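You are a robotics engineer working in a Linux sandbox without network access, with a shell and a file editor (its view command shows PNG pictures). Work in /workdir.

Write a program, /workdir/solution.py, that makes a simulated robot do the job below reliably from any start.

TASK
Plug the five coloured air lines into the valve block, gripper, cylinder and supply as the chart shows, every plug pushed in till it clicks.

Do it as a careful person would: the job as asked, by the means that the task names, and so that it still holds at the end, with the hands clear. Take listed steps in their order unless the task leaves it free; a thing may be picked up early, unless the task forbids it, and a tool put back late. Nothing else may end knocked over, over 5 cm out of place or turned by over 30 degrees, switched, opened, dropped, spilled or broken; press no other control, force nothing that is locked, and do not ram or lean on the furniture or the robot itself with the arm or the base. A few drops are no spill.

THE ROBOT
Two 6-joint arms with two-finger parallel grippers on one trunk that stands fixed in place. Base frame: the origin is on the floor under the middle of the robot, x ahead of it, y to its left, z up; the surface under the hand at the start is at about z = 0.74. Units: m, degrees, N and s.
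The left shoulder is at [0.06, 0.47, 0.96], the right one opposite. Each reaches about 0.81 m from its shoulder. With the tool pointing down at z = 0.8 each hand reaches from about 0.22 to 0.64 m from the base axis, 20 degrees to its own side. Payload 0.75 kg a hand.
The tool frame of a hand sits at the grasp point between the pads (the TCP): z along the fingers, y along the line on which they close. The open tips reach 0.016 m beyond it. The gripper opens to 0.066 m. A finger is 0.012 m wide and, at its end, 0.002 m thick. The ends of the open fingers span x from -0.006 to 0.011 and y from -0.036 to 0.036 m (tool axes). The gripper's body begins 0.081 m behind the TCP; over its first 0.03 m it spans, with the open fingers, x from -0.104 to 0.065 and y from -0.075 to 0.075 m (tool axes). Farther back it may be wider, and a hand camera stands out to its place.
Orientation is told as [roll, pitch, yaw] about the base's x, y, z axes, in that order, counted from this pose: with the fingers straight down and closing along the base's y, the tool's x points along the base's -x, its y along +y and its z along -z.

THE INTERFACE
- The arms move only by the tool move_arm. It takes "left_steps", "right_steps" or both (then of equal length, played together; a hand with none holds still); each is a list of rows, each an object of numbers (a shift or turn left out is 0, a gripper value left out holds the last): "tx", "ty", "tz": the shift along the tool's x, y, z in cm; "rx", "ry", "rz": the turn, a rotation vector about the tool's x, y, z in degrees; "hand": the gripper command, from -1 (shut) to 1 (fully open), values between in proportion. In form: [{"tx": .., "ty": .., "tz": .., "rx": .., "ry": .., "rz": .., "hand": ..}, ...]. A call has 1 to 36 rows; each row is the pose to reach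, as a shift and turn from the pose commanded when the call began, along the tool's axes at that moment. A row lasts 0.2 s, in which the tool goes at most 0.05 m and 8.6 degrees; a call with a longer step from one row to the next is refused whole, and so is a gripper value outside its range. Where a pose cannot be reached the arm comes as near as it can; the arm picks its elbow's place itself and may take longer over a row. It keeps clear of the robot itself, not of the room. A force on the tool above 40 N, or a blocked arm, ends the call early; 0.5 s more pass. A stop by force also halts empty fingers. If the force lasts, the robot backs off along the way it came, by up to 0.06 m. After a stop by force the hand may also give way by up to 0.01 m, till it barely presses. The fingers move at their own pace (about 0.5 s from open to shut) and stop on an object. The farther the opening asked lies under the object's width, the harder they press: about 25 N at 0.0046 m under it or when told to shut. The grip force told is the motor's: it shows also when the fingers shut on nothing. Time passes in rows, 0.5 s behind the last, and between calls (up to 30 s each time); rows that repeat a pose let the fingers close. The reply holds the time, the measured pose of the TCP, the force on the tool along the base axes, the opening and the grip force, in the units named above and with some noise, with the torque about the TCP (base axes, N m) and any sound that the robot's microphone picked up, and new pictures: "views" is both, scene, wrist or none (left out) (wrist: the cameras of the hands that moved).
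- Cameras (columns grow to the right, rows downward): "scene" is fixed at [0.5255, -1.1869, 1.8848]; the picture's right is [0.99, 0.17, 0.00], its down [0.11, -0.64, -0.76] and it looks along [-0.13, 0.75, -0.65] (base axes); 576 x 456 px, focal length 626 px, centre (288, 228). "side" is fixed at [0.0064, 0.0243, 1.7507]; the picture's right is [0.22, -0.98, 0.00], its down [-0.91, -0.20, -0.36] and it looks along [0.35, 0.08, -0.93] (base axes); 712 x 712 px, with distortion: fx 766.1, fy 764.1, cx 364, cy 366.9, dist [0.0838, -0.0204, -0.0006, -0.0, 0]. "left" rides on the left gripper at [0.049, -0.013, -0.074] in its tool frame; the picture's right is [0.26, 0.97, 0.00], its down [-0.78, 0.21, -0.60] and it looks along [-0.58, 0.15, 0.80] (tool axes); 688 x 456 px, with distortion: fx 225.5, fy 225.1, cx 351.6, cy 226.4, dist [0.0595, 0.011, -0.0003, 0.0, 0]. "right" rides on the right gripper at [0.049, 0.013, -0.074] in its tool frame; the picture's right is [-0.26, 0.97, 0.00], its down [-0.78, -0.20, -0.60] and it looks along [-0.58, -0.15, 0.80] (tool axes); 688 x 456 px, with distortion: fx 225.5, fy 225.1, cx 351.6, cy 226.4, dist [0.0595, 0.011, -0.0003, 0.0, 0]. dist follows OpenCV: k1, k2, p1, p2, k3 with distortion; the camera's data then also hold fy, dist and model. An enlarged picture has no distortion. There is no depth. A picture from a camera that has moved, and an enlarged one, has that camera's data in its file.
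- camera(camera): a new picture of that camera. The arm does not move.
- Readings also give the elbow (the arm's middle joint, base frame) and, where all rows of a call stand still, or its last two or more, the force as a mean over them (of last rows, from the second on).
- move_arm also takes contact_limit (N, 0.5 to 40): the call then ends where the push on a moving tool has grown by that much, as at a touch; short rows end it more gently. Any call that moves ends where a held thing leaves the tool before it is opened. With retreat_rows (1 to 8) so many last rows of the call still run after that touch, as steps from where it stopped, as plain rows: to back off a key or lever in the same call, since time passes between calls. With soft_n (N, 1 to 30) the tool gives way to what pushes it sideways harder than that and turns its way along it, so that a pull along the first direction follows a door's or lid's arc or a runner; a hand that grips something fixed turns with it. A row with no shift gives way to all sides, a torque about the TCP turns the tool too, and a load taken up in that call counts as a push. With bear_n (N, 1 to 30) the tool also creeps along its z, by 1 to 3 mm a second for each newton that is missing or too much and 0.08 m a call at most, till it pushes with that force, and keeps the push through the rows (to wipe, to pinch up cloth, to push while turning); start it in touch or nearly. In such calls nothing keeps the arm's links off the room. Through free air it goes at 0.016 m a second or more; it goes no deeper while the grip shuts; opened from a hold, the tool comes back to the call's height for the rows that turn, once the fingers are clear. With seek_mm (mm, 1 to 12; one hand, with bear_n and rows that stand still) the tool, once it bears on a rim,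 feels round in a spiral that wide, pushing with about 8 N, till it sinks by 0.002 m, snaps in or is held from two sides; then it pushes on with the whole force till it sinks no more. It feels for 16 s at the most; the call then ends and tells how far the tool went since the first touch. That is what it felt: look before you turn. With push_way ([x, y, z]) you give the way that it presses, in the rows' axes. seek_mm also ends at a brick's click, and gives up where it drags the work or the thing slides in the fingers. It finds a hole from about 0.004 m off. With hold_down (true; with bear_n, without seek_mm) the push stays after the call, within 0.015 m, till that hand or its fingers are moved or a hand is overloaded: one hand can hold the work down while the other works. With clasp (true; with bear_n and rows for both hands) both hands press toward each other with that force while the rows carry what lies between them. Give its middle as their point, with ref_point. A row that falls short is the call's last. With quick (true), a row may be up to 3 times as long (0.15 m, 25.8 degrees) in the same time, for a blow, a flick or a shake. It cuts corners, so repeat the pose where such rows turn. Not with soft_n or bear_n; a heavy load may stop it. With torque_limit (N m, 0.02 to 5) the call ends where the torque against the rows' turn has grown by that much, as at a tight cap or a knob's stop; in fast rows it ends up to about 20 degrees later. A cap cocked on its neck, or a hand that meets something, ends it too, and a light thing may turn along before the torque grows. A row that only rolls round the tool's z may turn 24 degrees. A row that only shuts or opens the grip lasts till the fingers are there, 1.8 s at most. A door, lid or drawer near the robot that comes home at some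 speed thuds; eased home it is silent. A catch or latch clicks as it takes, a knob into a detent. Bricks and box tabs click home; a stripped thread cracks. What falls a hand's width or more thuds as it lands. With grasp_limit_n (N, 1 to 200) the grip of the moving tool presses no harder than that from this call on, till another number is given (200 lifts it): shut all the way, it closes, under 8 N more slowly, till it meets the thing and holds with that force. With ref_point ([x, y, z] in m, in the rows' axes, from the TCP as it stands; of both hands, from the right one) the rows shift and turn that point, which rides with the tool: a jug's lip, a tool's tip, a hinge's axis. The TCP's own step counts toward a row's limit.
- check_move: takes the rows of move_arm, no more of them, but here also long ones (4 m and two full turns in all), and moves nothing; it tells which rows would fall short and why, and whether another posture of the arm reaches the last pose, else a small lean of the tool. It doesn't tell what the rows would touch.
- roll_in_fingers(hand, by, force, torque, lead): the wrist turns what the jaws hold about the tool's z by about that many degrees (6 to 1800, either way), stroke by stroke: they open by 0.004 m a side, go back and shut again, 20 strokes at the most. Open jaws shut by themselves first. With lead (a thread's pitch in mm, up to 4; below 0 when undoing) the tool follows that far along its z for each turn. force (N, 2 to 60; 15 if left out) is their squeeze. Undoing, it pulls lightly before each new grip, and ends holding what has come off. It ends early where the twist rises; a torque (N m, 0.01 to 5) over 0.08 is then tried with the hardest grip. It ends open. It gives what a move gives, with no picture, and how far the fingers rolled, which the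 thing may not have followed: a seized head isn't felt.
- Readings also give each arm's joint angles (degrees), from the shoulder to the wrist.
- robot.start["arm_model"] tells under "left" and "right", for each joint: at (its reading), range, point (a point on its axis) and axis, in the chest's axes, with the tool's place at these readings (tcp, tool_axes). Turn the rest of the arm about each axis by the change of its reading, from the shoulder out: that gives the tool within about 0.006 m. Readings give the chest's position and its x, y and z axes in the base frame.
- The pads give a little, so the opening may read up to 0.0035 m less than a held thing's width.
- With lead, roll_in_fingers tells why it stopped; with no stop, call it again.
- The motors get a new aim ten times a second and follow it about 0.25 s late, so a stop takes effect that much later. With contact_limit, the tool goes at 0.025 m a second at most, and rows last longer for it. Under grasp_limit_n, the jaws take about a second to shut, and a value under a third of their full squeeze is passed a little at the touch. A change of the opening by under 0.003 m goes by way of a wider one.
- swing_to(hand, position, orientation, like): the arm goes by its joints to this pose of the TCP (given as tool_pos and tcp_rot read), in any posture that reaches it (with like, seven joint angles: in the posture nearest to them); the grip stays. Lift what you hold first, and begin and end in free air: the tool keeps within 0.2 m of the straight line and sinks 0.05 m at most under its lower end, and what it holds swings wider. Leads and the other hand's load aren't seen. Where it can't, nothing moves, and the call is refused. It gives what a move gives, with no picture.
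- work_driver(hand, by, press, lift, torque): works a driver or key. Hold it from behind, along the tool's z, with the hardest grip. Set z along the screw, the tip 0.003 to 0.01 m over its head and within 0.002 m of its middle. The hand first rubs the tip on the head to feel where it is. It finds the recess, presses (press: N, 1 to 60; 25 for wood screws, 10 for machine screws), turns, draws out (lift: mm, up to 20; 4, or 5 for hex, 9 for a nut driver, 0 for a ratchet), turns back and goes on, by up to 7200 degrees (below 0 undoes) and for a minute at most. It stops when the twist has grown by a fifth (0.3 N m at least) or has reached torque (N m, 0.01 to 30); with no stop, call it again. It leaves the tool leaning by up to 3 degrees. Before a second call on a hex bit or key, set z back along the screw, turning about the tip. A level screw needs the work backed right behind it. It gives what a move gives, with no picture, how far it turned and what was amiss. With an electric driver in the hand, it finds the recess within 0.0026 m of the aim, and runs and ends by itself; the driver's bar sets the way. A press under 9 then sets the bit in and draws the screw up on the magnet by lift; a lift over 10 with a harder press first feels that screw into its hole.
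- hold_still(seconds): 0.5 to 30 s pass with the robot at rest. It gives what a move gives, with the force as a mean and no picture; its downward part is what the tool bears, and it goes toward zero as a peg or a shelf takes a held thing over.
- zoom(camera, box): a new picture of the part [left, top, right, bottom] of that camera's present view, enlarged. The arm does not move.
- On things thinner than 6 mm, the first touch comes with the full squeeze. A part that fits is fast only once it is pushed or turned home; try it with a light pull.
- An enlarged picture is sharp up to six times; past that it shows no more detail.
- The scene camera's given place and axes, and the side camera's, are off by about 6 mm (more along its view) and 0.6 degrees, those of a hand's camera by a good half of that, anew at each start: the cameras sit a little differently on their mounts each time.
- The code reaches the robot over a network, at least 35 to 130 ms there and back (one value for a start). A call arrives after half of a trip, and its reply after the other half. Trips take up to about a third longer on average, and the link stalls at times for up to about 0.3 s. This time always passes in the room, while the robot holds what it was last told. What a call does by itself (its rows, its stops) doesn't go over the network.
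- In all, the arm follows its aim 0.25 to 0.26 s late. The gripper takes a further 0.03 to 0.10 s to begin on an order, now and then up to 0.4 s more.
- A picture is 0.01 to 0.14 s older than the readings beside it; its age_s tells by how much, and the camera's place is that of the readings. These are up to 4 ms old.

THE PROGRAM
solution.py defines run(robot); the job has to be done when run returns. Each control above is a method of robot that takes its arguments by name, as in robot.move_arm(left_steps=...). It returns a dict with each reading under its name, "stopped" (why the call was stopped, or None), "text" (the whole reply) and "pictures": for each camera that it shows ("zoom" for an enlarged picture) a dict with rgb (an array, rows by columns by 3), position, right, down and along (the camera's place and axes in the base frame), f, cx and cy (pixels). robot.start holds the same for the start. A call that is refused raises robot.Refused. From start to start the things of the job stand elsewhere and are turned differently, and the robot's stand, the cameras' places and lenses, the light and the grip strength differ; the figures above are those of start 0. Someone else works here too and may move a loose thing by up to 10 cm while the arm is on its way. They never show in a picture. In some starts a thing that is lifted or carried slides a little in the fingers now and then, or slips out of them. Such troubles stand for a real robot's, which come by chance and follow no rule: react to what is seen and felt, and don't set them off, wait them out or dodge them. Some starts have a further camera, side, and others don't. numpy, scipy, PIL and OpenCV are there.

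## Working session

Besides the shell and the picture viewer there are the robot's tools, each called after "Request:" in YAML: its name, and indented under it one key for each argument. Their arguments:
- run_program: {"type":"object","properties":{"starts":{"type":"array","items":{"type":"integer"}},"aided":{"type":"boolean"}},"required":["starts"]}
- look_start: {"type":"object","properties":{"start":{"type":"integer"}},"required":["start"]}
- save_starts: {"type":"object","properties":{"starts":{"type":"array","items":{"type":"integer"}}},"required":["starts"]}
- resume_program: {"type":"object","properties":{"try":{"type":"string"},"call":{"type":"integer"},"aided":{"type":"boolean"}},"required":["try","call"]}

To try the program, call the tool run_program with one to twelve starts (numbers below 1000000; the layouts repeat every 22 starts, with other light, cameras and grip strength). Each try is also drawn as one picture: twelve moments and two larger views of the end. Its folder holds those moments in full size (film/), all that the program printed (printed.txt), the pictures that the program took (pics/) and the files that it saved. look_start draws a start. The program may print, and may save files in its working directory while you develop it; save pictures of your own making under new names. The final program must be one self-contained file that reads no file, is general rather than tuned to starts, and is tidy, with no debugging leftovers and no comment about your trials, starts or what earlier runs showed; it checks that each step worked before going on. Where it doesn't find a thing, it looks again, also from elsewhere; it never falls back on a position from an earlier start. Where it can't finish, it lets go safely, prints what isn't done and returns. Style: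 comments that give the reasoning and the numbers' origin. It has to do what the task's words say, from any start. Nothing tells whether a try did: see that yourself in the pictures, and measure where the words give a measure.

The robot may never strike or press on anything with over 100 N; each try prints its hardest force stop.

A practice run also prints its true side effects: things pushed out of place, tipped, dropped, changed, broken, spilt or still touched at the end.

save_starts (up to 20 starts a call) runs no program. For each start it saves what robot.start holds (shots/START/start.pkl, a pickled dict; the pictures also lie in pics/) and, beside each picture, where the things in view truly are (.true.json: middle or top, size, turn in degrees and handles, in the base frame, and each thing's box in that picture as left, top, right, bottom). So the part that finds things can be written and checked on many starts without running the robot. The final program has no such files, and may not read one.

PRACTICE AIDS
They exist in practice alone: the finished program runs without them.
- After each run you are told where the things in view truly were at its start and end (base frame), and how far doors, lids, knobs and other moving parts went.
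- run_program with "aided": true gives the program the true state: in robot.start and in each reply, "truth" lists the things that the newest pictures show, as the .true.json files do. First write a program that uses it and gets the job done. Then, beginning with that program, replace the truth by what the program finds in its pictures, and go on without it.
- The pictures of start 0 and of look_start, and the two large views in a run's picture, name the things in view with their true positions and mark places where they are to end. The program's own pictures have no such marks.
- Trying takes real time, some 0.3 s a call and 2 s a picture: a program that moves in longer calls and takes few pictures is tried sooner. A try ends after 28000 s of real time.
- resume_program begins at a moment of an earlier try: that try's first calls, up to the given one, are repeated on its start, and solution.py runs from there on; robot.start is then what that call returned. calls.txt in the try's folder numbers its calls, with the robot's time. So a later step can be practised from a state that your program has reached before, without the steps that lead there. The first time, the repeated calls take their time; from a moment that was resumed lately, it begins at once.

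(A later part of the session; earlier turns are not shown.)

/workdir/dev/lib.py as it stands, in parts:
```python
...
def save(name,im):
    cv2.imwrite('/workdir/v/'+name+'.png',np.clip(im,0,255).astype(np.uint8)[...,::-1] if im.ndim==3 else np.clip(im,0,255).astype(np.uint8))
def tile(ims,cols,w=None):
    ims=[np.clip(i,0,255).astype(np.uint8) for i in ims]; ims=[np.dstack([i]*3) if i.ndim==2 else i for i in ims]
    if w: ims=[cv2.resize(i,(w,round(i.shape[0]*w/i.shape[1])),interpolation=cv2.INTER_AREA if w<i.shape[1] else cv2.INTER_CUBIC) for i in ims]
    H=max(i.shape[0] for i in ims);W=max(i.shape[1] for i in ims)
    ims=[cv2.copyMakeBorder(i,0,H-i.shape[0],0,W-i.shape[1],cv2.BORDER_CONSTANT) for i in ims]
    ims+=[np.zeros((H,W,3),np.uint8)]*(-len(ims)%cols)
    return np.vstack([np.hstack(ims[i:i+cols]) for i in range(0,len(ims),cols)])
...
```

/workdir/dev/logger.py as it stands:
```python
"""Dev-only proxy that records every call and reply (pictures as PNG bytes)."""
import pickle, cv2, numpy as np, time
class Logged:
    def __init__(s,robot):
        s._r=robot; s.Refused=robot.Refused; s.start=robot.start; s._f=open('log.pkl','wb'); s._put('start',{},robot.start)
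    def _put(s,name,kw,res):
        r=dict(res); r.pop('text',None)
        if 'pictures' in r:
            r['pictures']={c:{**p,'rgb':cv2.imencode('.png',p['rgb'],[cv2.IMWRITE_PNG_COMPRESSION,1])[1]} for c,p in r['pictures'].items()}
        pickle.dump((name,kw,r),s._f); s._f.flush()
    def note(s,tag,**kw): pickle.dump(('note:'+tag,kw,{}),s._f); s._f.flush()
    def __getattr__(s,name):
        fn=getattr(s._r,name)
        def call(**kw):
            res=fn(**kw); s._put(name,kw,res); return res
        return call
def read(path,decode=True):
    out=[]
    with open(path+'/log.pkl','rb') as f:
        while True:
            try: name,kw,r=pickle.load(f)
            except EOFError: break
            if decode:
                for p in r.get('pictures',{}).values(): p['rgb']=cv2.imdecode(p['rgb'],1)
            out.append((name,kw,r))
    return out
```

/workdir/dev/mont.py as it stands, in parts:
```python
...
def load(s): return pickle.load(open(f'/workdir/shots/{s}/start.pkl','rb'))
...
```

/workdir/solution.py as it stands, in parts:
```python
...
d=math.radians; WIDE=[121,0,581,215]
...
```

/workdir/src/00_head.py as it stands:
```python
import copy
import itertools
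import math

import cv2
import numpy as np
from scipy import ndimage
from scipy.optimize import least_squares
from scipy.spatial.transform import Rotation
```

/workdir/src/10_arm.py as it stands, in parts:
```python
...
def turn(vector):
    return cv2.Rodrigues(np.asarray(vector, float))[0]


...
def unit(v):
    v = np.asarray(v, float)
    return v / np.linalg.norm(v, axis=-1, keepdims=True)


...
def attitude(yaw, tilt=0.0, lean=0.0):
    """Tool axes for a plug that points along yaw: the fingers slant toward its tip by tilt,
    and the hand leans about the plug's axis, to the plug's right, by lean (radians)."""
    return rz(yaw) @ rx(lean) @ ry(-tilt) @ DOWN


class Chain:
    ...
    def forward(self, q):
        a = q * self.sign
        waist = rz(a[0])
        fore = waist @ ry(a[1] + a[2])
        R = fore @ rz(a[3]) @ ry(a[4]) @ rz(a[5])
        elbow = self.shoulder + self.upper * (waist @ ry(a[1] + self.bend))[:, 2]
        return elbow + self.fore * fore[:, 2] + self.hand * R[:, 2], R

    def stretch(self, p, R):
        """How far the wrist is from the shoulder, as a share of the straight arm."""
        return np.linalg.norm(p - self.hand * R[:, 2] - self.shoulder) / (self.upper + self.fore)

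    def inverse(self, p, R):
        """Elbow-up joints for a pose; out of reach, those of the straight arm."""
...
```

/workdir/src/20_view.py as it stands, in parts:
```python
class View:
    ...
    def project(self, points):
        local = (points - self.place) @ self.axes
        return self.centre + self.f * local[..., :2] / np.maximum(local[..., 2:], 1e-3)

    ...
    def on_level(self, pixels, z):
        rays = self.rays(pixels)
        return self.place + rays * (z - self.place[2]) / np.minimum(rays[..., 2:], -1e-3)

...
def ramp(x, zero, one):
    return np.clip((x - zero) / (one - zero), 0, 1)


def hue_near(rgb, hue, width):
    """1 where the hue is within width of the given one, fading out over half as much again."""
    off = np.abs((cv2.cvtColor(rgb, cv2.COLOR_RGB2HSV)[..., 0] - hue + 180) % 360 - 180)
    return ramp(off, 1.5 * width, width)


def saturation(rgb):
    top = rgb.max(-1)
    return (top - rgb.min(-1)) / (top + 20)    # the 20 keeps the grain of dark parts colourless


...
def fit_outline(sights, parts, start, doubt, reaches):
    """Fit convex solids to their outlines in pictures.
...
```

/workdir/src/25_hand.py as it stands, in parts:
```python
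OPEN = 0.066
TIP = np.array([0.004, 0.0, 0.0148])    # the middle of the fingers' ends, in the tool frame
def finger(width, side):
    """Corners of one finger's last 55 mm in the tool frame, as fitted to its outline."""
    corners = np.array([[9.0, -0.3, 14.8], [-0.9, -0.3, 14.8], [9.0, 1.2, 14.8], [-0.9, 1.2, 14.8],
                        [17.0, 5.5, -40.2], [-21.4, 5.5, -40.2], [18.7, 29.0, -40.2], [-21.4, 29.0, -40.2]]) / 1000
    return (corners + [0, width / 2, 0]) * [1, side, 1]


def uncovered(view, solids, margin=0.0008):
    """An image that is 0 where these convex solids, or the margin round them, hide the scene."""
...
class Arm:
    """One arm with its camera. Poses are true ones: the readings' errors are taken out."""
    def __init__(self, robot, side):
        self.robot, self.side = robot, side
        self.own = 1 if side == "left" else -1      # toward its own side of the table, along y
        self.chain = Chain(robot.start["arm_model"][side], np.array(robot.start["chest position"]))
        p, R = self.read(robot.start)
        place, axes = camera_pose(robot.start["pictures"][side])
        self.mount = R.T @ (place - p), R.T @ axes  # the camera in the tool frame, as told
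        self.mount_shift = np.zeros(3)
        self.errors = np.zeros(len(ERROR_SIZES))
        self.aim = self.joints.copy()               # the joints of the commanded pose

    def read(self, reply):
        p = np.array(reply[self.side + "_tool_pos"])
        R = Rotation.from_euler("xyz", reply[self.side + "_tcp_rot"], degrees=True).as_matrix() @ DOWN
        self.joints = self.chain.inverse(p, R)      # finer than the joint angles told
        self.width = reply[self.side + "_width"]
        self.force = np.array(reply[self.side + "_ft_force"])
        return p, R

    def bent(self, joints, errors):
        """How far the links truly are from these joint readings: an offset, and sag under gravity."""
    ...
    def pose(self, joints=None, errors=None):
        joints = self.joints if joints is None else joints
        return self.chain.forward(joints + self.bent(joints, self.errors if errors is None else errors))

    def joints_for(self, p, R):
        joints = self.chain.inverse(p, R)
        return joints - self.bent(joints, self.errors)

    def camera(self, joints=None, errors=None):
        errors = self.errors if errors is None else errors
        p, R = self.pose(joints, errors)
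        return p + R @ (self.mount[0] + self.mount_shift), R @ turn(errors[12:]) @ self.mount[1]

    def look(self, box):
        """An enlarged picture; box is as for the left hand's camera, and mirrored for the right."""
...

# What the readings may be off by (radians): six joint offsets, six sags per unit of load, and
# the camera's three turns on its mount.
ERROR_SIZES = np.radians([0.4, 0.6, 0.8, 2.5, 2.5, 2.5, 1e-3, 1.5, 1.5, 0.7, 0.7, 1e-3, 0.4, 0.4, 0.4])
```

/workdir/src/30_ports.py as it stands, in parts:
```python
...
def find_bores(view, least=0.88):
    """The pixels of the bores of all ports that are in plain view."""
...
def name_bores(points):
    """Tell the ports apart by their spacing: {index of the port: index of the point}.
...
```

Request:
run_program:
  starts: [2,3,5,11]
  aided: true

```text
start 2: the program ran to its end; ended at 179 s after 140 calls; force stops 0; side effects: none; picture: runs/011_start2/film.png
truly, at the start (base frame, m): red air line middle [0.318, -0.027, 0.743]; red hose plug middle [0.312, 0.211, 0.747], turned -5.0 degrees; red hose plug middle [0.327, -0.264, 0.747], turned 1.0 degrees; blue air line middle [0.277, 0.036, 0.743]; blue hose plug middle [0.272, 0.273, 0.747], turned -7.0 degrees; blue hose plug middle [0.281, -0.202, 0.747], turned -7.0 degrees; yellow air line middle [0.404, 0.04, 0.744]; yellow hose plug middle [0.456, 0.27, 0.747], turned -6.0 degrees; yellow hose plug middle [0.332, -0.185, 0.747], turned 168.0 degrees; black air line middle [0.379, 0.018, 0.743]; black hose plug middle [0.356, 0.254, 0.747], turned -8.0 degrees; black hose plug middle [0.398, -0.217, 0.747], turned -14.0 degrees; green air line middle [0.409, 0.148, 0.744]; green hose plug middle [0.398, 0.382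, 0.747], turned -19.0 degrees; green hose plug middle [0.446, -0.085, 0.747], turned -3.0 degrees; air line chart middle [0.71, 0.091, 0.873], turned -84.0 degrees
truly, at the end (base frame, m): red air line middle [0.318, -0.027, 0.743]; red hose plug middle [0.312, 0.211, 0.747], turned -5.0 degrees; red hose plug middle [0.327, -0.264, 0.747], turned 1.0 degrees; blue air line middle [0.277, 0.036, 0.743]; blue hose plug middle [0.272, 0.273, 0.747], turned -7.0 degrees; blue hose plug middle [0.281, -0.202, 0.747], turned -7.0 degrees; yellow air line middle [0.404, 0.04, 0.744]; yellow hose plug middle [0.456, 0.27, 0.747], turned -6.0 degrees; yellow hose plug middle [0.332, -0.185, 0.747], turned 168.0 degrees; black air line middle [0.379, 0.018, 0.743]; black hose plug middle [0.356, 0.254, 0.747], turned -8.0 degrees; black hose plug middle [0.398, -0.217, 0.747], turned -14.0 degrees; green air line middle [0.409, 0.148, 0.744]; green hose plug middle [0.398, 0.382, 0.747], turned -19.0 degrees; green hose plug middle [0.446, -0.085, 0.747], turned -3.0 degrees; model forearm middle [0.442, -0.544, 0.922], turned to 120.0 degrees (shut 0.0, open 120.0)
truly, parts that move: model arm flange turns from -30 (shut) to 150 (open) degrees: 0 at the start, 0 to 0 on the way, 0 at the end; model forearm turns from 0 (shut) to 120 (open) degrees: 120 at the start, 120 to 120 on the way, 120 at the end
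left 10 [0, 1, 2, 3, 4, 5, 6, 7, 8, 9] 0.484 0.327
right 9 [1, 2, 3, 4, 5, 6, 7, 8, 9] 0.516 0.342

start 3: the program ran to its end; ended at 182 s after 134 calls; force stops 0; side effects: none; picture: runs/011_start3/film.png
truly, at the start (base frame, m): red air line middle [0.278, -0.1, 0.743]; red hose plug middle [0.279, 0.137, 0.747], turned -9.0 degrees; red hose plug middle [0.277, -0.337, 0.747], turned -9.0 degrees; blue air line middle [0.339, -0.076, 0.743]; blue hose plug middle [0.339, 0.162, 0.747], turned -8.0 degrees; blue hose plug middle [0.338, -0.313, 0.747], turned -8.0 degrees; yellow air line middle [0.45, 0.044, 0.744]; yellow hose plug middle [0.406, 0.277, 0.747], turned 0.0 degrees; yellow hose plug middle [0.509, -0.186, 0.747], turned -69.0 degrees; black air line middle [0.445, -0.115, 0.743]; black hose plug middle [0.495, 0.111, 0.747], turned -9.0 degrees; black hose plug middle [0.402, -0.343, 0.747], turned -15.0 degrees; green air line middle [0.487, -0.146, 0.744]; green hose plug middle [0.45, 0.069, 0.747], turned -54.0 degrees; green hose plug middle [0.487, -0.377, 0.747], turned 3.0 degrees; model forearm middle [0.491, -0.694, 0.922], turned to 120.0 degrees (shut 0.0, open 120.0)
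truly, at the end (base frame, m): red air line middle [0.278, -0.1, 0.743]; red hose plug middle [0.279, 0.137, 0.747], turned -9.0 degrees; red hose plug middle [0.277, -0.337, 0.747], turned -9.0 degrees; blue air line middle [0.339, -0.076, 0.743]; blue hose plug middle [0.339, 0.162, 0.747], turned -8.0 degrees; blue hose plug middle [0.338, -0.313, 0.747], turned -8.0 degrees; yellow air line middle [0.45, 0.044, 0.744]; yellow hose plug middle [0.406, 0.277, 0.747], turned 0.0 degrees; yellow hose plug middle [0.509, -0.186, 0.747], turned -69.0 degrees; black air line middle [0.445, -0.115, 0.743]; black hose plug middle [0.495, 0.111, 0.747], turned -9.0 degrees; black hose plug middle [0.402, -0.343, 0.747], turned -15.0 degrees; green air line middle [0.487, -0.146, 0.744]; green hose plug middle [0.45, 0.069, 0.747], turned -54.0 degrees; green hose plug middle [0.487, -0.377, 0.747], turned 3.0 degrees; red thumb nut middle [0.322, 0.44, 0.747], turned -90.0 degrees
truly, parts that move: model forearm turns from 0 (shut) to 120 (open) degrees: 120 at the start, 120 to 120 on the way, 120 at the end
left 10 [0, 1, 2, 3, 4, 5, 6, 7, 8, 9] 0.536 0.222
right 10 [0, 1, 2, 3, 4, 5, 6, 7, 8] 0.55 0.18

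start 5: the program ran to its end; ended at 189 s after 141 calls; force stops 0; side effects: none; picture: runs/011_start5/film.png
truly, at the start (base frame, m): red air line middle [0.262, 0.027, 0.743]; red hose plug middle [0.266, 0.264, 0.747], turned -10.0 degrees; red hose plug middle [0.258, -0.21, 0.747], turned -9.0 degrees; blue air line middle [0.302, 0.176, 0.743]; blue hose plug middle [0.299, 0.413, 0.747], turned -7.0 degrees; blue hose plug middle [0.303, -0.062, 0.747], turned -8.0 degrees; yellow air line middle [0.442, 0.012, 0.743]; yellow hose plug middle [0.434, 0.25, 0.747], turned -7.0 degrees; yellow hose plug middle [0.448, -0.225, 0.747], turned -6.0 degrees; black air line middle [0.359, 0.038, 0.743]; black hose plug middle [0.366, 0.275, 0.747], turned -12.0 degrees; black hose plug middle [0.36, -0.199, 0.747], turned -7.0 degrees; green air line middle [0.375, 0.121, 0.743]; green hose plug middle [0.333, 0.354, 0.747], turned 2.0 degrees; green hose plug middle [0.418, -0.113, 0.747], turned 4.0 degrees; air line chart middle [0.674, -0.038, 0.873], turned -89.0 degrees
truly, at the end (base frame, m): red air line middle [0.262, 0.027, 0.743]; red hose plug middle [0.266, 0.264, 0.747], turned -10.0 degrees; red hose plug middle [0.258, -0.21, 0.747], turned -9.0 degrees; blue air line middle [0.302, 0.176, 0.743]; blue hose plug middle [0.299, 0.413, 0.747], turned -7.0 degrees; blue hose plug middle [0.303, -0.062, 0.747], turned -8.0 degrees; yellow air line middle [0.442, 0.012, 0.743]; yellow hose plug middle [0.434, 0.25, 0.747], turned -7.0 degrees; yellow hose plug middle [0.448, -0.225, 0.747], turned -6.0 degrees; black air line middle [0.359, 0.038, 0.743]; black hose plug middle [0.366, 0.275, 0.747], turned -12.0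 degrees; black hose plug middle [0.36, -0.199, 0.747], turned -7.0 degrees; green air line middle [0.375, 0.121, 0.743]; green hose plug middle [0.333, 0.354, 0.747], turned 2.0 degrees; green hose plug middle [0.418, -0.113, 0.747], turned 4.0 degrees; model forearm middle [0.441, -0.544, 0.922], turned to 120.0 degrees (shut 0.0, open 120.0)
truly, parts that move: model forearm turns from 0 (shut) to 120 (open) degrees: 120 at the start, 120 to 120 on the way, 120 at the end
left 10 [0, 1, 2, 3, 4, 5, 6, 7, 8, 9] 0.497 0.339
right 9 [1, 2, 3, 4, 5, 6, 7, 8, 9] 0.493 0.325

start 11: the program ran to its end; ended at 169 s after 130 calls; force stops 0; side effects: none; picture: runs/011_start11/film.png
truly, at the start (base frame, m): red air line middle [0.295, -0.105, 0.743]; red hose plug middle [0.299, 0.133, 0.747], turned -10.0 degrees; red hose plug middle [0.291, -0.342, 0.747], turned -9.0 degrees; blue air line middle [0.401, 0.162, 0.743]; blue hose plug middle [0.457, 0.392, 0.747], turned -22.0 degrees; blue hose plug middle [0.345, -0.069, 0.747], turned -24.0 degrees; yellow air line middle [0.5, -0.031, 0.744]; yellow hose plug middle [0.474, 0.2, 0.747], turned -69.0 degrees; yellow hose plug middle [0.496, -0.264, 0.747], turned 4.0 degrees; black air line middle [0.471, 0.068, 0.746]; black hose plug middle [0.428, 0.301, 0.751], turned -174.0 degrees; black hose plug middle [0.542, -0.159, 0.747], turned 17.0 degrees; green air line middle [0.479, 0.047, 0.743]; green hose plug middle [0.509, 0.279, 0.747], turned -11.0 degrees; green hose plug middle [0.46, -0.187, 0.747], turned -4.0 degrees
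truly, at the end (base frame, m): red air line middle [0.295, -0.105, 0.743]; red hose plug middle [0.299, 0.133, 0.747], turned -10.0 degrees; red hose plug middle [0.291, -0.342, 0.747], turned -9.0 degrees; blue air line middle [0.401, 0.162, 0.743]; blue hose plug middle [0.457, 0.392, 0.747], turned -22.0 degrees; blue hose plug middle [0.345, -0.069, 0.747], turned -24.0 degrees; yellow air line middle [0.5, -0.031, 0.744]; yellow hose plug middle [0.474, 0.2, 0.747], turned -69.0 degrees; yellow hose plug middle [0.496, -0.264, 0.747], turned 4.0 degrees; black air line middle [0.471, 0.068, 0.746]; black hose plug middle [0.428, 0.301, 0.751], turned -174.0 degrees; black hose plug middle [0.542, -0.159, 0.747], turned 17.0 degrees; green air line middle [0.479, 0.047, 0.743]; green hose plug middle [0.509, 0.279, 0.747], turned -11.0 degrees; green hose plug middle [0.46, -0.187, 0.747], turned -4.0 degrees; model forearm middle [0.491, -0.594, 0.922], turned to 120.0 degrees (shut 0.0, open 120.0)
truly, parts that move: model forearm turns from 0 (shut) to 120 (open) degrees: 120 at the start, 120 to 120 on the way, 120 at the end
left 10 [0, 1, 2, 3, 4, 5, 6, 7, 8, 9] 0.581 0.308
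right 10 [0, 1, 2, 3, 4, 5, 6, 7, 8, 9] 0.531 0.274
```

```bash
cd /workdir && ls src && cat > src/35_calibrate.py <<'E'

class Row:
    """Where the row of ports stands: its first mouth, and the way (yaw) that plugs go in."""

    def __init__(self, x, y, yaw):
        self.state = np.array([x, y, yaw])
        self.yaw, self.axes = yaw, rz(yaw)
        self.origin = np.array([x, y, TABLE])
        self.mouths = self.world(np.column_stack([0 * ALONG, -ALONG, 0 * ALONG + PORT_Z - TABLE]))

    def world(self, points):
        return self.origin + points @ self.axes.T

    def local(self, points):
        return (points - self.origin) @ self.axes

    def mouth(self, port):
        return self.mouths[list(PORTS).index(port)]


def find_fingers(arm, views):
    """Place the camera on the hand by the open fingers: they alone are dark in every picture."""
    light = np.max([v.rgb.max(2) / np.percentile(v.rgb.max(2), 80) for v in views], 0)
    view = copy.copy(views[0])
    view.place, view.axes = arm.mount
    shift, share = fit_outline([(view, ramp(light, 0.9, 0.3).astype(np.float32), None)],
                               lambda x: [finger(OPEN, side) - x for side in (-arm.own, arm.own)],
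                               np.zeros(3), np.full(3, 0.004), (0.012, 0.008, 0.004, 0.002, 0.001, 0.001))
    if share > 0.6:
        arm.mount_shift = shift
    return share


def adjust(row, sightings):
    """The row and the arms' errors that best explain {arm: [(view, ports, pixels), ...]}."""
    arms, size = list(sightings), len(ERROR_SIZES)
    scale = np.concatenate([[1, 1, 0.05]] + [ERROR_SIZES] * len(arms))

    def misses(x):
        mouths, out = Row(*x[:3]).mouths, []
        for arm, errors in zip(arms, x[3:].reshape(-1, size)):
            for view, ports, pixels in sightings[arm]:
                place, axes = arm.camera(view.joints, errors)
                local = (mouths[ports] - place) @ axes
                off = local[:, :2] - local[:, 2:] * (pixels - view.centre) / view.f
                out.append((off * unit(local)[:, 2:]).ravel() / 0.0004)    # a sighting is good to 0.4 mm
        return np.concatenate(out + [x[2:] / scale[2:]])

    start = np.concatenate([row.state] + [arm.errors for arm in arms])
    fit = least_squares(misses, start, x_scale=scale, loss="soft_l1", f_scale=2.0)
    for arm, errors in zip(arms, fit.x[3:].reshape(-1, size)):
        arm.errors = errors
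    return Row(*fit.x[:3]), 0.0004 * np.sqrt(np.mean(fit.fun[:2 - len(start)] ** 2))
E
sed -i 's/^import itertools/import copy\nimport itertools/' src/00_head.py
cat >> dev/lib.py <<'E'
class Fake:
    def __init__(s,start): s.start=start; s.pic=None
    def zoom(s,**kw): return {'pictures':{'zoom':s.pic}}
def replay(run):
    """arms and the list of (arm, view, note) of a logged run"""
    L=read('/workdir/runs/'+run); fk=Fake(L[0][2]); A={h:Arm(fk,h) for h in('left','right')}; out=[]
    for n,kw,r in L:
        if n=='zoom': fk.pic=r['pictures']['zoom']; tr=r.get('truth')
        if n=='note:look':
            a=A[kw['h']]; a.width=kw['width']; v=a.look([0,0,1,1]); v.what=kw['what']; v.arm=a; v.truth=tr; v.width=kw['width']; out.append(v)
    return A,out,L
def repose(v):
    a=v.arm; v.place,v.axes=a.camera(v.joints); v.tool=p,R=a.pose(v.joints); v.seen=uncovered(v,[finger(v.width,s)@R.T+p for s in(1,-1)])
E
cat > dev/c1.py <<'E'
from lib import *
import pickle
OUT={}
for s in (2,3,5,11):
    A,V,L=replay(f'011_start{s}'); S={}; row=None
    for h,a in A.items():
        vs=[v for v in V if v.arm is a and v.what in('row','calib')]
        sh=find_fingers(a,vs[:6]); S[a]=[]
        for v in vs:
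            repose(v); B=find_bores(v)[:,:2]
            if not len(B): continue
            P=v.on_level(B,PORT_Z)
            if v.what=='row':
                nm=name_bores(P); k=np.array(list(nm)); Q=P[list(nm.values())]
                if row is None: row=Row(Q[:,0].mean(),(Q[:,1]+ALONG[k]).mean(),0)
            else:
                ap=np.linalg.norm(row.mouths[:,None]-P,axis=2); nm={k:ap[k].argmin() for k in range(10) if ap[k].min()<0.018}
            if nm: S[a].append((v,list(nm),B[list(nm.values())])); row,rms=adjust(row,S)
        print(s,h,f'fing {sh:.2f}',a.mount_shift*1e3,[len(x[1]) for x in S[a]],f'rms {rms*1e3:.2f}')
    print('  row',row.state.round(4).tolist())
    for a in A.values(): print('   ',np.degrees(a.errors))
    for a in S:
        for v,_,_ in S[a]: v.rgb=v.seen=v.truth=None
        a.robot=None
    OUT[s]=(row.state,[(a.__dict__,[(v.joints,v.f,v.centre,k,p) for v,k,p in S[a]]) for a in S])
pickle.dump(OUT,open('/tmp/c1.pkl','wb'))
E
cd dev && time python c1.py
```

```text
00_head.py
05_job.py
10_arm.py
20_view.py
25_hand.py
30_ports.py
2 left fing 1.00 [ 2.33  0.56 -3.07] [10, 2, 6, 3, 7, 6, 3, 5, 6, 3, 8, 5, 4, 5, 5] rms 0.43
2 right fing 1.00 [ 3.58 -2.53 -3.4 ] [9, 6, 4, 7, 6, 6, 5, 3, 4, 4, 3, 4, 6, 5, 4] rms 0.41
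  row [0.4978, 0.346, 0.0096]
    [-0.68  0.24  0.01  3.13  1.33  0.02 -0.   -0.26  0.45  0.1  -0.31 -0.   -0.2  -0.28  0.37]
    [-1.16 -0.28 -0.06  4.38 -0.06  1.77  0.   -0.02 -0.46 -0.05  0.07  0.   -0.3  -0.24  0.4 ]
3 left fing 1.00 [-0.01 -1.11 -1.24] [10, 4, 6, 6, 6, 8, 3, 4, 7, 3, 3, 3, 5, 5, 2] rms 0.25
3 right fing 1.00 [-5.16  2.    4.18] [9, 4, 5, 6, 4, 4, 3, 4, 8, 4, 3, 5, 5, 5, 7] rms 0.32
  row [0.5578, 0.1899, -0.0039]
    [-0.52  0.   -0.06  1.41 -1.07 -2.47 -0.    0.02 -0.83 -0.03 -0.03  0.    0.48  0.2   1.11]
    [-0.39  0.49 -0.61  0.62 -0.2  -0.86  0.   -0.64  0.72  0.12 -0.04 -0.   -0.47 -0.3   1.15]
5 left fing 1.00 [-5.91  1.61  3.8 ] [10, 6, 6, 3, 3, 5, 5, 6, 3, 4, 6, 7, 5, 4, 5] rms 0.29
5 right fing 1.00 [-1.18 -0.47 -0.6 ] [9, 6, 6, 4, 6, 4, 8, 5, 7, 5, 4, 4, 3, 5, 7] rms 0.29
  row [0.5023, 0.344, 0.0056]
    [ 0.5   0.09  0.16 -0.44 -0.1   2.82  0.   -0.26 -0.46 -0.25 -0.23  0.   -0.12  0.06 -0.32]
    [ 0.84  0.38 -0.09 -1.22 -0.78 -1.62  0.   -0.26 -1.86 -0.28  0.08  0.    0.07 -0.04  0.19]
11 left fing 1.00 [ 6.57 -1.74 -3.7 ] [10, 6, 3, 3, 7, 3, 6, 7, 4, 6, 4, 4, 3, 6, 3] rms 0.26
11 right fing 0.99 [-3.59 -4.35  6.94] [10, 6, 5, 7, 4, 6, 3, 7, 7, 5, 5, 6, 7, 5, 6] rms 0.26
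  row [0.5623, 0.2859, -0.0077]
    [ 0.71 -0.52  0.2  -2.87 -1.71  0.26  0.    0.27 -1.74  0.52  0.26  0.   -0.18  0.1   1.45]
    [ 0.19  0.24 -0.15 -1.96 -1.22 -0.11 -0.    0.14 -0.51 -0.08 -0.11 -0.    0.21 -0.09 -0.27]
real	0m41.397s
user	0m46.726s
sys	0m0.628s
```

```bash
cd /workdir && python - <<'E'
s=open('src/25_hand.py').read()
s=s.replace("""        self.mount_shift = np.zeros(3)
""","""        self.true_mount = self.mount                # and as the fingers show it
""")
s=s.replace("""        return p + R @ (self.mount[0] + self.mount_shift), R @ turn(errors[12:]) @ self.mount[1]
""","""        twist = R @ turn(errors[12:])    # about the fingertips, which stay where they were seen
        return p + R @ TIP + twist @ (self.true_mount[0] - TIP), twist @ self.true_mount[1]
""")
s=s.replace("0.4, 0.4, 0.4])","0.4, 0.4, 0.1])").replace("[0.4, 0.6, 0.8, 2.5","[0.6, 0.5, 0.5, 2.5")
open('src/25_hand.py','w').write(s)
s=open('src/35_calibrate.py').read()
a=s.index("    shift, share = fit_outline"); b=s.index("    return share")
s=s[:a]+"""    fingers = lambda x: [(finger(OPEN, side) - TIP - x[:3]) @ turn(x[3:]) + TIP for side in (-arm.own, arm.own)]
    x, share = fit_outline([(view, ramp(light, 0.9, 0.3).astype(np.float32), None)], fingers, np.zeros(6),
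                           np.array([0.004] * 3 + [0.01] * 3), (0.012, 0.008, 0.004, 0.002, 0.001, 0.001))
    if share > 0.6:
        arm.true_mount = TIP + x[:3] + turn(x[3:]) @ (arm.mount[0] - TIP), turn(x[3:]) @ arm.mount[1]
        arm.dbg = x
"""+s[b:]
open('src/35_calibrate.py','w').write(s)
E
sed -i 's/a.mount_shift\*1e3,\[len(x\[1\]) for x in S\[a\]\]/a.dbg[:3]*1e3,np.degrees(a.dbg[3:])/' dev/c1.py
cat > dev/c2.py <<'E'
from lib import *
import pickle,types
D=pickle.load(open('/tmp/c1.pkl','rb')); d=math.radians
for s,(rs,AS) in D.items():
    S={}
    for dd,obs in AS:
        a=Arm.__new__(Arm); a.__dict__.update(dd); S[a]=[(types.SimpleNamespace(joints=q,f=f,centre=c),k,p) for q,f,c,k,p in obs]
    row=Row(*rs); full={a:a.errors.copy() for a in S}
    # per-picture mean residual of the full fit
    for a in S:
        o=[]
        for v,k,p in S[a]:
            pl,ax=a.camera(v.joints); r=unit(np.c_[(p-v.centre)/v.f,np.ones(len(k))]@ax.T); t=((row.mouths[k]-pl)*r).sum(1); e=pl+r*t[:,None]-row.mouths[k]
            o.append(np.linalg.norm(e.mean(0))*1e3)
        print(s,a.side,np.round(o,1))
    for n in (4,6,8):
        for a in S: a.errors=np.zeros(15)
        r2,_=adjust(row,{a:S[a][:n] for a in S}); E=[]
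        for a in S:
            for x in(0.25,0.38,0.5):
                for y in(0.0,0.2,0.4):
                    for yaw in(-90,0,90):
                        p=np.array([x,y*a.own,0.76]);R=attitude(d(yaw),d(20))
                        if a.chain.stretch(p,R)<0.97:
                            q=a.joints_for(p,R); E.append(r2.local(a.pose(q)[0])-row.local(a.pose(q,full[a])[0]))
        E=np.abs(E)*1e3; print('   n',n,'mean',E.mean(0),'max',E.max(0))
        for a in S: a.errors=full[a]
E
cd dev && python c1.py && python c2.py
```

```text
2 left fing 1.00 [ 2.34  0.52 -3.01] [-0.1   0.07 -0.1 ] rms 0.47
2 right fing 1.00 [ 3.51 -2.5  -3.42] [ 0.06 -0.17  0.07] rms 0.43
  row [0.4977, 0.3459, 0.0098]
    [-0.67  0.19  0.06  3.14  1.34  0.53  0.   -0.24  0.25  0.21 -0.25  0.   -0.12 -0.46 -0.  ]
    [-1.16 -0.23 -0.15  4.36 -0.02  2.07  0.   -0.12 -0.21  0.03  0.07  0.   -0.41 -0.16  0.  ]
3 left fing 1.00 [ 0.08 -1.32 -1.02] [ 0.15  0.16 -0.27] rms 0.39
3 right fing 1.00 [-5.06  1.93  4.17] [-0.    0.22 -0.15] rms 0.38
  row [0.5572, 0.1905, -0.0037]
    [-0.54  0.09 -0.18  1.41 -0.95 -1.08 -0.   -0.08 -0.56 -0.06 -0.04  0.    0.67  0.01  0.02]
    [-0.32  0.51 -0.61  0.62 -0.19  0.47 -0.   -0.7   0.67  0.15 -0.06  0.   -0.45 -0.55  0.01]
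5 left fing 1.00 [-5.85  1.54  3.87] [ 0.02  0.15 -0.09] rms 0.31
5 right fing 1.00 [-1.19 -0.55 -0.58] [ 0.11  0.04 -0.07] rms 0.30
  row [0.5022, 0.344, 0.0055]
    [ 0.51 -0.01  0.25 -0.44 -0.13  2.58  0.   -0.15 -0.56 -0.25 -0.24  0.   -0.22 -0.09 -0.01]
    [ 0.84  0.31 -0.03 -1.22 -0.8  -1.34 -0.   -0.18 -1.92 -0.27  0.08  0.    0.01 -0.09  0.  ]
11 left fing 1.00 [ 7.4  -1.33 -6.04] [-0.3  -0.13  0.16] rms 0.37
11 right fing 1.00 [-3.6  -4.48  7.08] [ 0.09  0.06 -0.13] rms 0.30
  row [0.5609, 0.2873, -0.0062]
    [ 0.72  0.27 -0.58 -2.75 -1.45  1.39  0.   -0.73  0.48  0.46 -0.19 -0.    0.57 -0.07  0.02]
    [ 0.33  0.3  -0.22 -1.96 -1.21 -0.23  0.    0.03 -0.4  -0.05 -0.09 -0.    0.11 -0.19 -0.01]
2 left [0.5 0.3 0.3 1.3 0.6 0.5 1.1 0.5 0.3 1.1 0.2 0.4 0.3 0.4 0.4]
2 right [0.2 0.1 0.4 0.3 0.2 0.4 0.2 0.3 0.1 0.5 0.1 0.2 0.3 0.3 0.3]
   n 4 mean [1.5  1.13 1.53] max [3.86 2.9  5.76]
   n 6 mean [0.42 0.79 0.15] max [1.62 2.2  0.62]
   n 8 mean [0.57 0.42 0.24] max [3.26 1.5  0.5 ]
3 left [0.6 0.4 0.6 0.3 0.6 0.4 0.8 0.2 0.3 0.8 0.5 0.6 0.1 0.8 0.2]
3 right [0.2 0.2 0.4 0.4 0.4 0.8 0.5 0.3 0.2 0.2 0.2 0.2 0.3 0.1 0.3]
   n 4 mean [1.34 2.   0.55] max [3.77 5.01 1.55]
   n 6 mean [1.22 1.22 0.31] max [2.43 2.72 1.09]
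   n 8 mean [0.68 0.83 0.38] max [1.75 2.68 0.78]
5 left [0.1 0.2 0.3 0.6 0.2 0.1 0.2 0.2 0.7 0.7 0.4 0.2 0.4 0.5 0.2]
5 right [0.2 0.2 0.3 0.6 0.2 0.1 0.4 0.2 0.2 0.2 0.3 0.6 0.2 0.5 0.2]
   n 4 mean [0.91 0.94 0.84] max [3.28 3.23 1.78]
   n 6 mean [0.69 0.71 0.45] max [2.29 1.97 0.8 ]
   n 8 mean [0.72 0.49 0.4 ] max [2.97 1.24 0.92]
11 left [0.6 0.4 0.7 1.  0.5 0.3 0.4 0.3 1.1 0.4 0.1 0.2 0.1 0.2 0.2]
11 right [0.2 0.2 0.2 0.1 0.4 0.1 0.1 0.2 0.4 0.4 0.3 0.2 0.3 0.2 0.2]
   n 4 mean [0.93 0.63 0.6 ] max [3.2  2.82 1.69]
   n 6 mean [0.34 0.47 0.31] max [1.95 1.49 0.91]
   n 8 mean [0.47 0.27 0.31] max [1.2  0.64 0.63]
```

```bash
cd /workdir && python - <<'E'
s=open('src/25_hand.py').read()
s=s.replace("""        return self.chain.forward(joints + self.bent(joints, self.errors if errors is None else errors))
""","""        errors = self.errors if errors is None else errors
        p, R = self.chain.forward(joints + self.bent(joints, errors))
        return p + R @ errors[15:], R
""")
s=s.replace("joints = self.chain.inverse(p, R)\n        return joints -","joints = self.chain.inverse(p - R @ self.errors[15:], R)\n        return joints -")
s=s.replace("turn(errors[12:])","turn(errors[12:15])")
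a=s.index("# What the readings may be off by")
s=s[:a]+"""# What the readings may be off by: six joint offsets, six sags per unit of load and the camera's
# three turns on its mount (radians), and the fingers' place on the wrist (m).
ERROR_SIZES = np.append(np.radians([0.6, 0.5, 0.5, 2.5, 2.5, 2.5, 1e-3, 1.2, 1.2, 0.4, 0.4, 1e-3, 0.4, 0.4, 0.1]), [0.001] * 3)
"""
open('src/25_hand.py','w').write(s)
E
sed -i 's/np.zeros(15)/np.zeros(18)/' dev/c2.py; sed -i 's/np.degrees(a.errors))/np.degrees(a.errors[:15]),a.errors[15:]*1e3)/' dev/c1.py
cat >> dev/c1.py <<'E'
E
cd dev && python c1.py | grep -v fing && python c2.py
```

```text
  row [0.4987, 0.3466, 0.0082]
    [-0.63  0.48 -0.09  3.13  1.36  0.39 -0.   -0.16  0.29 -0.32 -0.53 -0.   -0.03  0.18  0.  ] [-2.55  0.22 -2.25]
    [-1.15 -0.54 -0.19  4.29 -0.16  2.07 -0.   -0.07  0.62  0.27  0.26 -0.   -0.38 -0.26  0.  ] [0.31 0.21 2.23]
  row [0.5579, 0.1899, -0.0045]
    [-0.52  0.01 -0.04  1.41 -1.06 -1.1   0.    0.1  -1.01 -0.08 -0.05 -0.    0.32  0.13 -0.  ] [-0.44 -1.59 -0.28]
    [-0.4  -0.05 -0.28  0.62 -0.35  0.43 -0.   -0.25  0.72  0.19  0.14  0.   -0.51 -0.45  0.  ] [-0.54 -0.15  1.81]
  row [0.5022, 0.3444, 0.0065]
    [ 0.53 -0.11  0.27 -0.43 -0.13  2.61 -0.   -0.13 -0.49 -0.12 -0.17 -0.   -0.15 -0.16  0.  ] [0.31 0.51 0.7 ]
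    [ 0.86 -0.12 -0.12 -1.37 -0.91 -1.45 -0.   -0.03 -0.67  0.16  0.32 -0.   -0.09 -0.22 -0.  ] [ 0.22 -0.15  2.78]
  row [0.5623, 0.2865, -0.0073]
    [ 0.78 -0.03 -0.26 -2.89 -1.62  1.46 -0.   -0.15 -0.75  0.23 -0.08  0.    0.18  0.25  0.  ] [-1.04 -1.39  0.35]
    [ 0.24 -0.07 -0.06 -2.   -1.32 -0.24 -0.    0.36 -0.22  0.01 -0.01  0.    0.19 -0.09 -0.  ] [-0.57  0.4   1.05]
2 left [0.3 0.5 0.3 0.6 0.2 0.2 1.  0.4 0.2 1.2 0.1 0.1 0.3 0.3 0.5]
2 right [0.2 0.1 0.1 0.2 0.2 0.2 0.3 0.3 0.2 0.3 0.2 0.2 0.2 0.2 0.2]
   n 4 mean [1.39 1.16 0.86] max [3.4  3.36 2.4 ]
   n 6 mean [0.39 0.73 0.32] max [1.56 2.85 0.84]
   n 8 mean [0.64 0.65 0.21] max [1.82 2.1  0.81]
3 left [0.2 0.1 0.6 0.1 0.1 0.2 0.4 0.4 0.4 0.5 0.2 0.8 0.1 0.4 0.3]
3 right [0.1 0.1 0.1 0.1 0.2 0.4 0.1 0.3 0.1 0.1 0.2 0.2 0.4 0.2 0.1]
   n 4 mean [1.18 1.55 0.74] max [2.95 5.06 1.66]
   n 6 mean [0.77 0.87 0.41] max [2.08 2.81 0.94]
   n 8 mean [0.25 0.25 0.32] max [0.73 0.7  0.91]
5 left [0.1 0.2 0.2 0.4 0.3 0.1 0.2 0.2 0.7 0.6 0.3 0.1 0.3 0.3 0.1]
5 right [0.1 0.1 0.3 0.2 0.1 0.3 0.3 0.5 0.1 0.3 0.  0.3 0.1 0.1 0.2]
   n 4 mean [1.07 0.99 0.7 ] max [3.43 3.51 2.07]
   n 6 mean [0.51 0.61 0.32] max [1.94 1.43 1.03]
   n 8 mean [0.57 0.36 0.28] max [2.09 1.02 1.  ]
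11 left [0.3 0.2 0.3 0.6 0.3 0.5 0.2 0.3 0.5 0.  0.1 0.2 0.2 0.3 0.1]
11 right [0.1 0.2 0.1 0.1 0.3 0.2 0.2 0.2 0.2 0.2 0.2 0.2 0.2 0.1 0.2]
   n 4 mean [1.25 0.69 0.62] max [4.59 1.98 1.27]
   n 6 mean [0.66 0.58 0.29] max [2.9  1.62 0.94]
   n 8 mean [0.47 0.41 0.39] max [1.02 1.49 0.98]
```

```bash
cd /workdir && cat > src/40_plugs.py <<'E'

HUES = {"red": (0, 10), "yellow": (52, 6), "green": (130, 25), "blue": (215, 15)}    # middle, half width
PG = [-0.0145, 0.0085, 0.007, 0.0006, -0.0225, 0.0031, 0.0043]
NOSE = 0.0225       # from a plug's middle to the end of its nipple


def coloured(view, colour):
    """An image that is 1 where the picture has this line's colour."""
    if colour == "black":
        light = view.rgb.max(2) / np.percentile(view.rgb.max(2), 90)
        return (ramp(light, 0.62, 0.3) * ramp(saturation(view.rgb), 0.3, 0.15)).astype(np.float32)
    return (hue_near(view.rgb, *HUES[colour]) * ramp(saturation(view.rgb), 0.1, 0.6)).astype(np.float32)


def turned(profile, sides):
    """Corners of a solid round the x axis, from (x, distance of its flats from the axis) pairs."""
    angle = 2 * math.pi * (np.arange(sides) + 0.5) / sides
    ring = np.column_stack([0 * angle, np.sin(angle), np.cos(angle)]) / math.cos(math.pi / sides)
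    return np.vstack([ring * radius + [x, 0, 0] for x, radius in profile])


def plug_axes(state):
    """A plug's state is its middle, then yaw, pitch (nose down) and roll."""
    return rz(state[3]) @ ry(state[4]) @ rx(state[5])


def plug_parts(state):
    a, b, r, c, t, r0, r1 = PG
    parts = turned([(a, r - c), (a + c, r), (b - c, r), (b, r - c)], 8), turned([(t, r0), (a, r1)], 12)
    return [state[:3] + part @ plug_axes(state).T for part in parts]
E
cat >> dev/lib.py <<'E'
def draw(v,solids,im=None,col=(255,0,255)):
    im=np.ascontiguousarray(v.rgb.copy() if im is None else im)
    for c in solids:
        uv=v.project(c); cv2.polylines(im,[cv2.convexHull(np.round(uv*16).astype(np.int32))],True,col,1,8,4)
    return im
def crop(im,c,w,h=None):
    h=h or w; return cv2.getRectSubPix(np.clip(im,0,255).astype(np.uint8),(w,h),(float(c[0]),float(c[1])))
E
cat > dev/h1.py <<'E'
from lib import *
import pickle
D=pickle.load(open('/tmp/c1.pkl','rb')); ims=[]; SAVE=[]
for s,(rs,AS) in D.items():
    A,V,L=replay(f'011_start{s}')
    for dd,_ in AS: A[dd['side']].errors=dd['errors']; A[dd['side']].true_mount=dd['true_mount']
    T=[kw['t'] for n,kw,r in L if n=='note:plug']; H=[v for v in V if v.what.startswith('hover')]
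    for t,v1,v2 in zip(T,H[::2],H[1::2]):
        col=t['name'].split()[0]; repose(v1);repose(v2)
        S=[(v,coloured(v,col),v.seen) for v in(v1,v2)]; best=None
        for dy in(-30,-15,0,15,30):
            x0=np.array([*t['centre'],math.radians(90*v1.arm.own+dy),0,0])
            x,sh=fit_outline(S,plug_parts,x0,np.array([.004,.004,.003,.2,.05,.05]),(.006,.004,.002,.0015,.001,.001))
            if best is None or sh>best[1]: best=x,sh
        x,sh=best; x,sh=fit_outline(S,plug_parts,x,np.array([.004,.004,.003,.2,.1,.3]),(.0015,.001,.001,.001))
        print(s,v1.arm.side[0],col[:3],f'{sh:.2f}',(x[:3]-t['centre'])*1e3,np.degrees(x[3:]),t['tilt'])
        ims+=[crop(draw(v,plug_parts(x)),v.project(x[:3]),260) for v in(v1,v2)]
        for v in(v1,v2): v.arm=None
        SAVE.append((col,S,x,sh))
pickle.dump(SAVE[::2],open('/tmp/h1.pkl','wb'))
save('a',tile(ims[:48],8,240))
E
cd dev && time python h1.py
```

```text
2 l red 0.83 [-2.26  3.86  0.76] [92.18  4.29 -3.87] 90
2 l blu 0.85 [-2.49  3.48  1.55] [91.35  4.53 -6.75] 90
2 l bla 0.84 [-2.08  4.9   0.22] [94.07  1.22 -4.36] 90
2 l gre 0.77 [-3.7   5.02 -0.91] [77.89  4.72  1.52] 90
2 r red 0.84 [ 0.52  3.1  -0.81] [-83.58   3.85  -2.7 ] 90
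2 r blu 0.87 [ 0.51  3.43 -1.25] [-88.64   4.46   1.67] 90
2 r yel 0.87 [ 0.2   3.4  -1.01] [-100.86    4.25    7.24] 90
2 r bla 0.80 [ 0.65  3.38 -0.08] [-96.35   2.84   5.63] 90
3 l red 0.87 [4.13 0.05 0.09] [89.93  4.04  6.57] 90
3 l blu 0.83 [ 4.09 -0.52  0.06] [89.88  4.47 -4.64] 90
3 l yel 0.88 [ 4.32 -0.71  0.63] [95.49  5.14  0.06] 90
3 r red 0.88 [ 3.65 -0.99 -1.25] [-90.5    4.97   2.81] 90
3 r blu 0.87 [ 3.62 -1.2  -1.13] [-90.84   4.87   1.37] 90
3 r bla 0.81 [ 3.49 -0.4   0.03] [-94.8    0.71   1.03] 90
3 r gre 0.79 [ 2.72 -2.02 -1.93] [-78.17   3.06 -13.06] 90
5 l red 0.79 [ 0.65  2.72 -0.54] [89.94  3.5  -4.91] 90
5 l blu 0.81 [-0.64  2.97 -1.05] [91.32  3.91  0.2 ] 90
5 l yel 0.85 [ 0.39  3.68 -0.7 ] [93.29  4.5   1.85] 90
5 l bla 0.77 [ 0.61  3.2  -0.97] [83.51 -0.15 -1.65] 90
5 r red 0.83 [ 4.27 -0.88 -2.46] [-90.3    4.27   6.74] 90
5 r blu 0.83 [ 3.33 -0.17 -2.94] [-89.15   3.26   0.69] 90
5 r yel 0.83 [ 3.91  0.87 -2.99] [-88.19   2.23  -0.45] 90
5 r bla 0.79 [ 4.34  0.8  -1.72] [-91.8   -1.53   2.97] 90
11 l red 0.87 [ 9.28 -2.69 -1.  ] [88.41  4.72 -7.12] 90
11 l blu 0.89 [ 8.6  -2.25  0.14] [77.59  4.12  1.91] 90
11 l yel 0.87 [ 9.04 -2.79  0.04] [109.01   5.02  -5.08] 88
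11 l bla 0.77 [ 9.35 -3.36  0.34] [95.07  1.52 -0.33] 90
11 r red 0.85 [ 5.39 -3.63 -0.16] [-91.28   3.65  -1.9 ] 90
11 r blu 0.87 [ 8.11 -4.87 -0.89] [-103.2     2.76    3.16] 90
real	0m15.901s
user	0m14.833s
sys	0m1.227s
```

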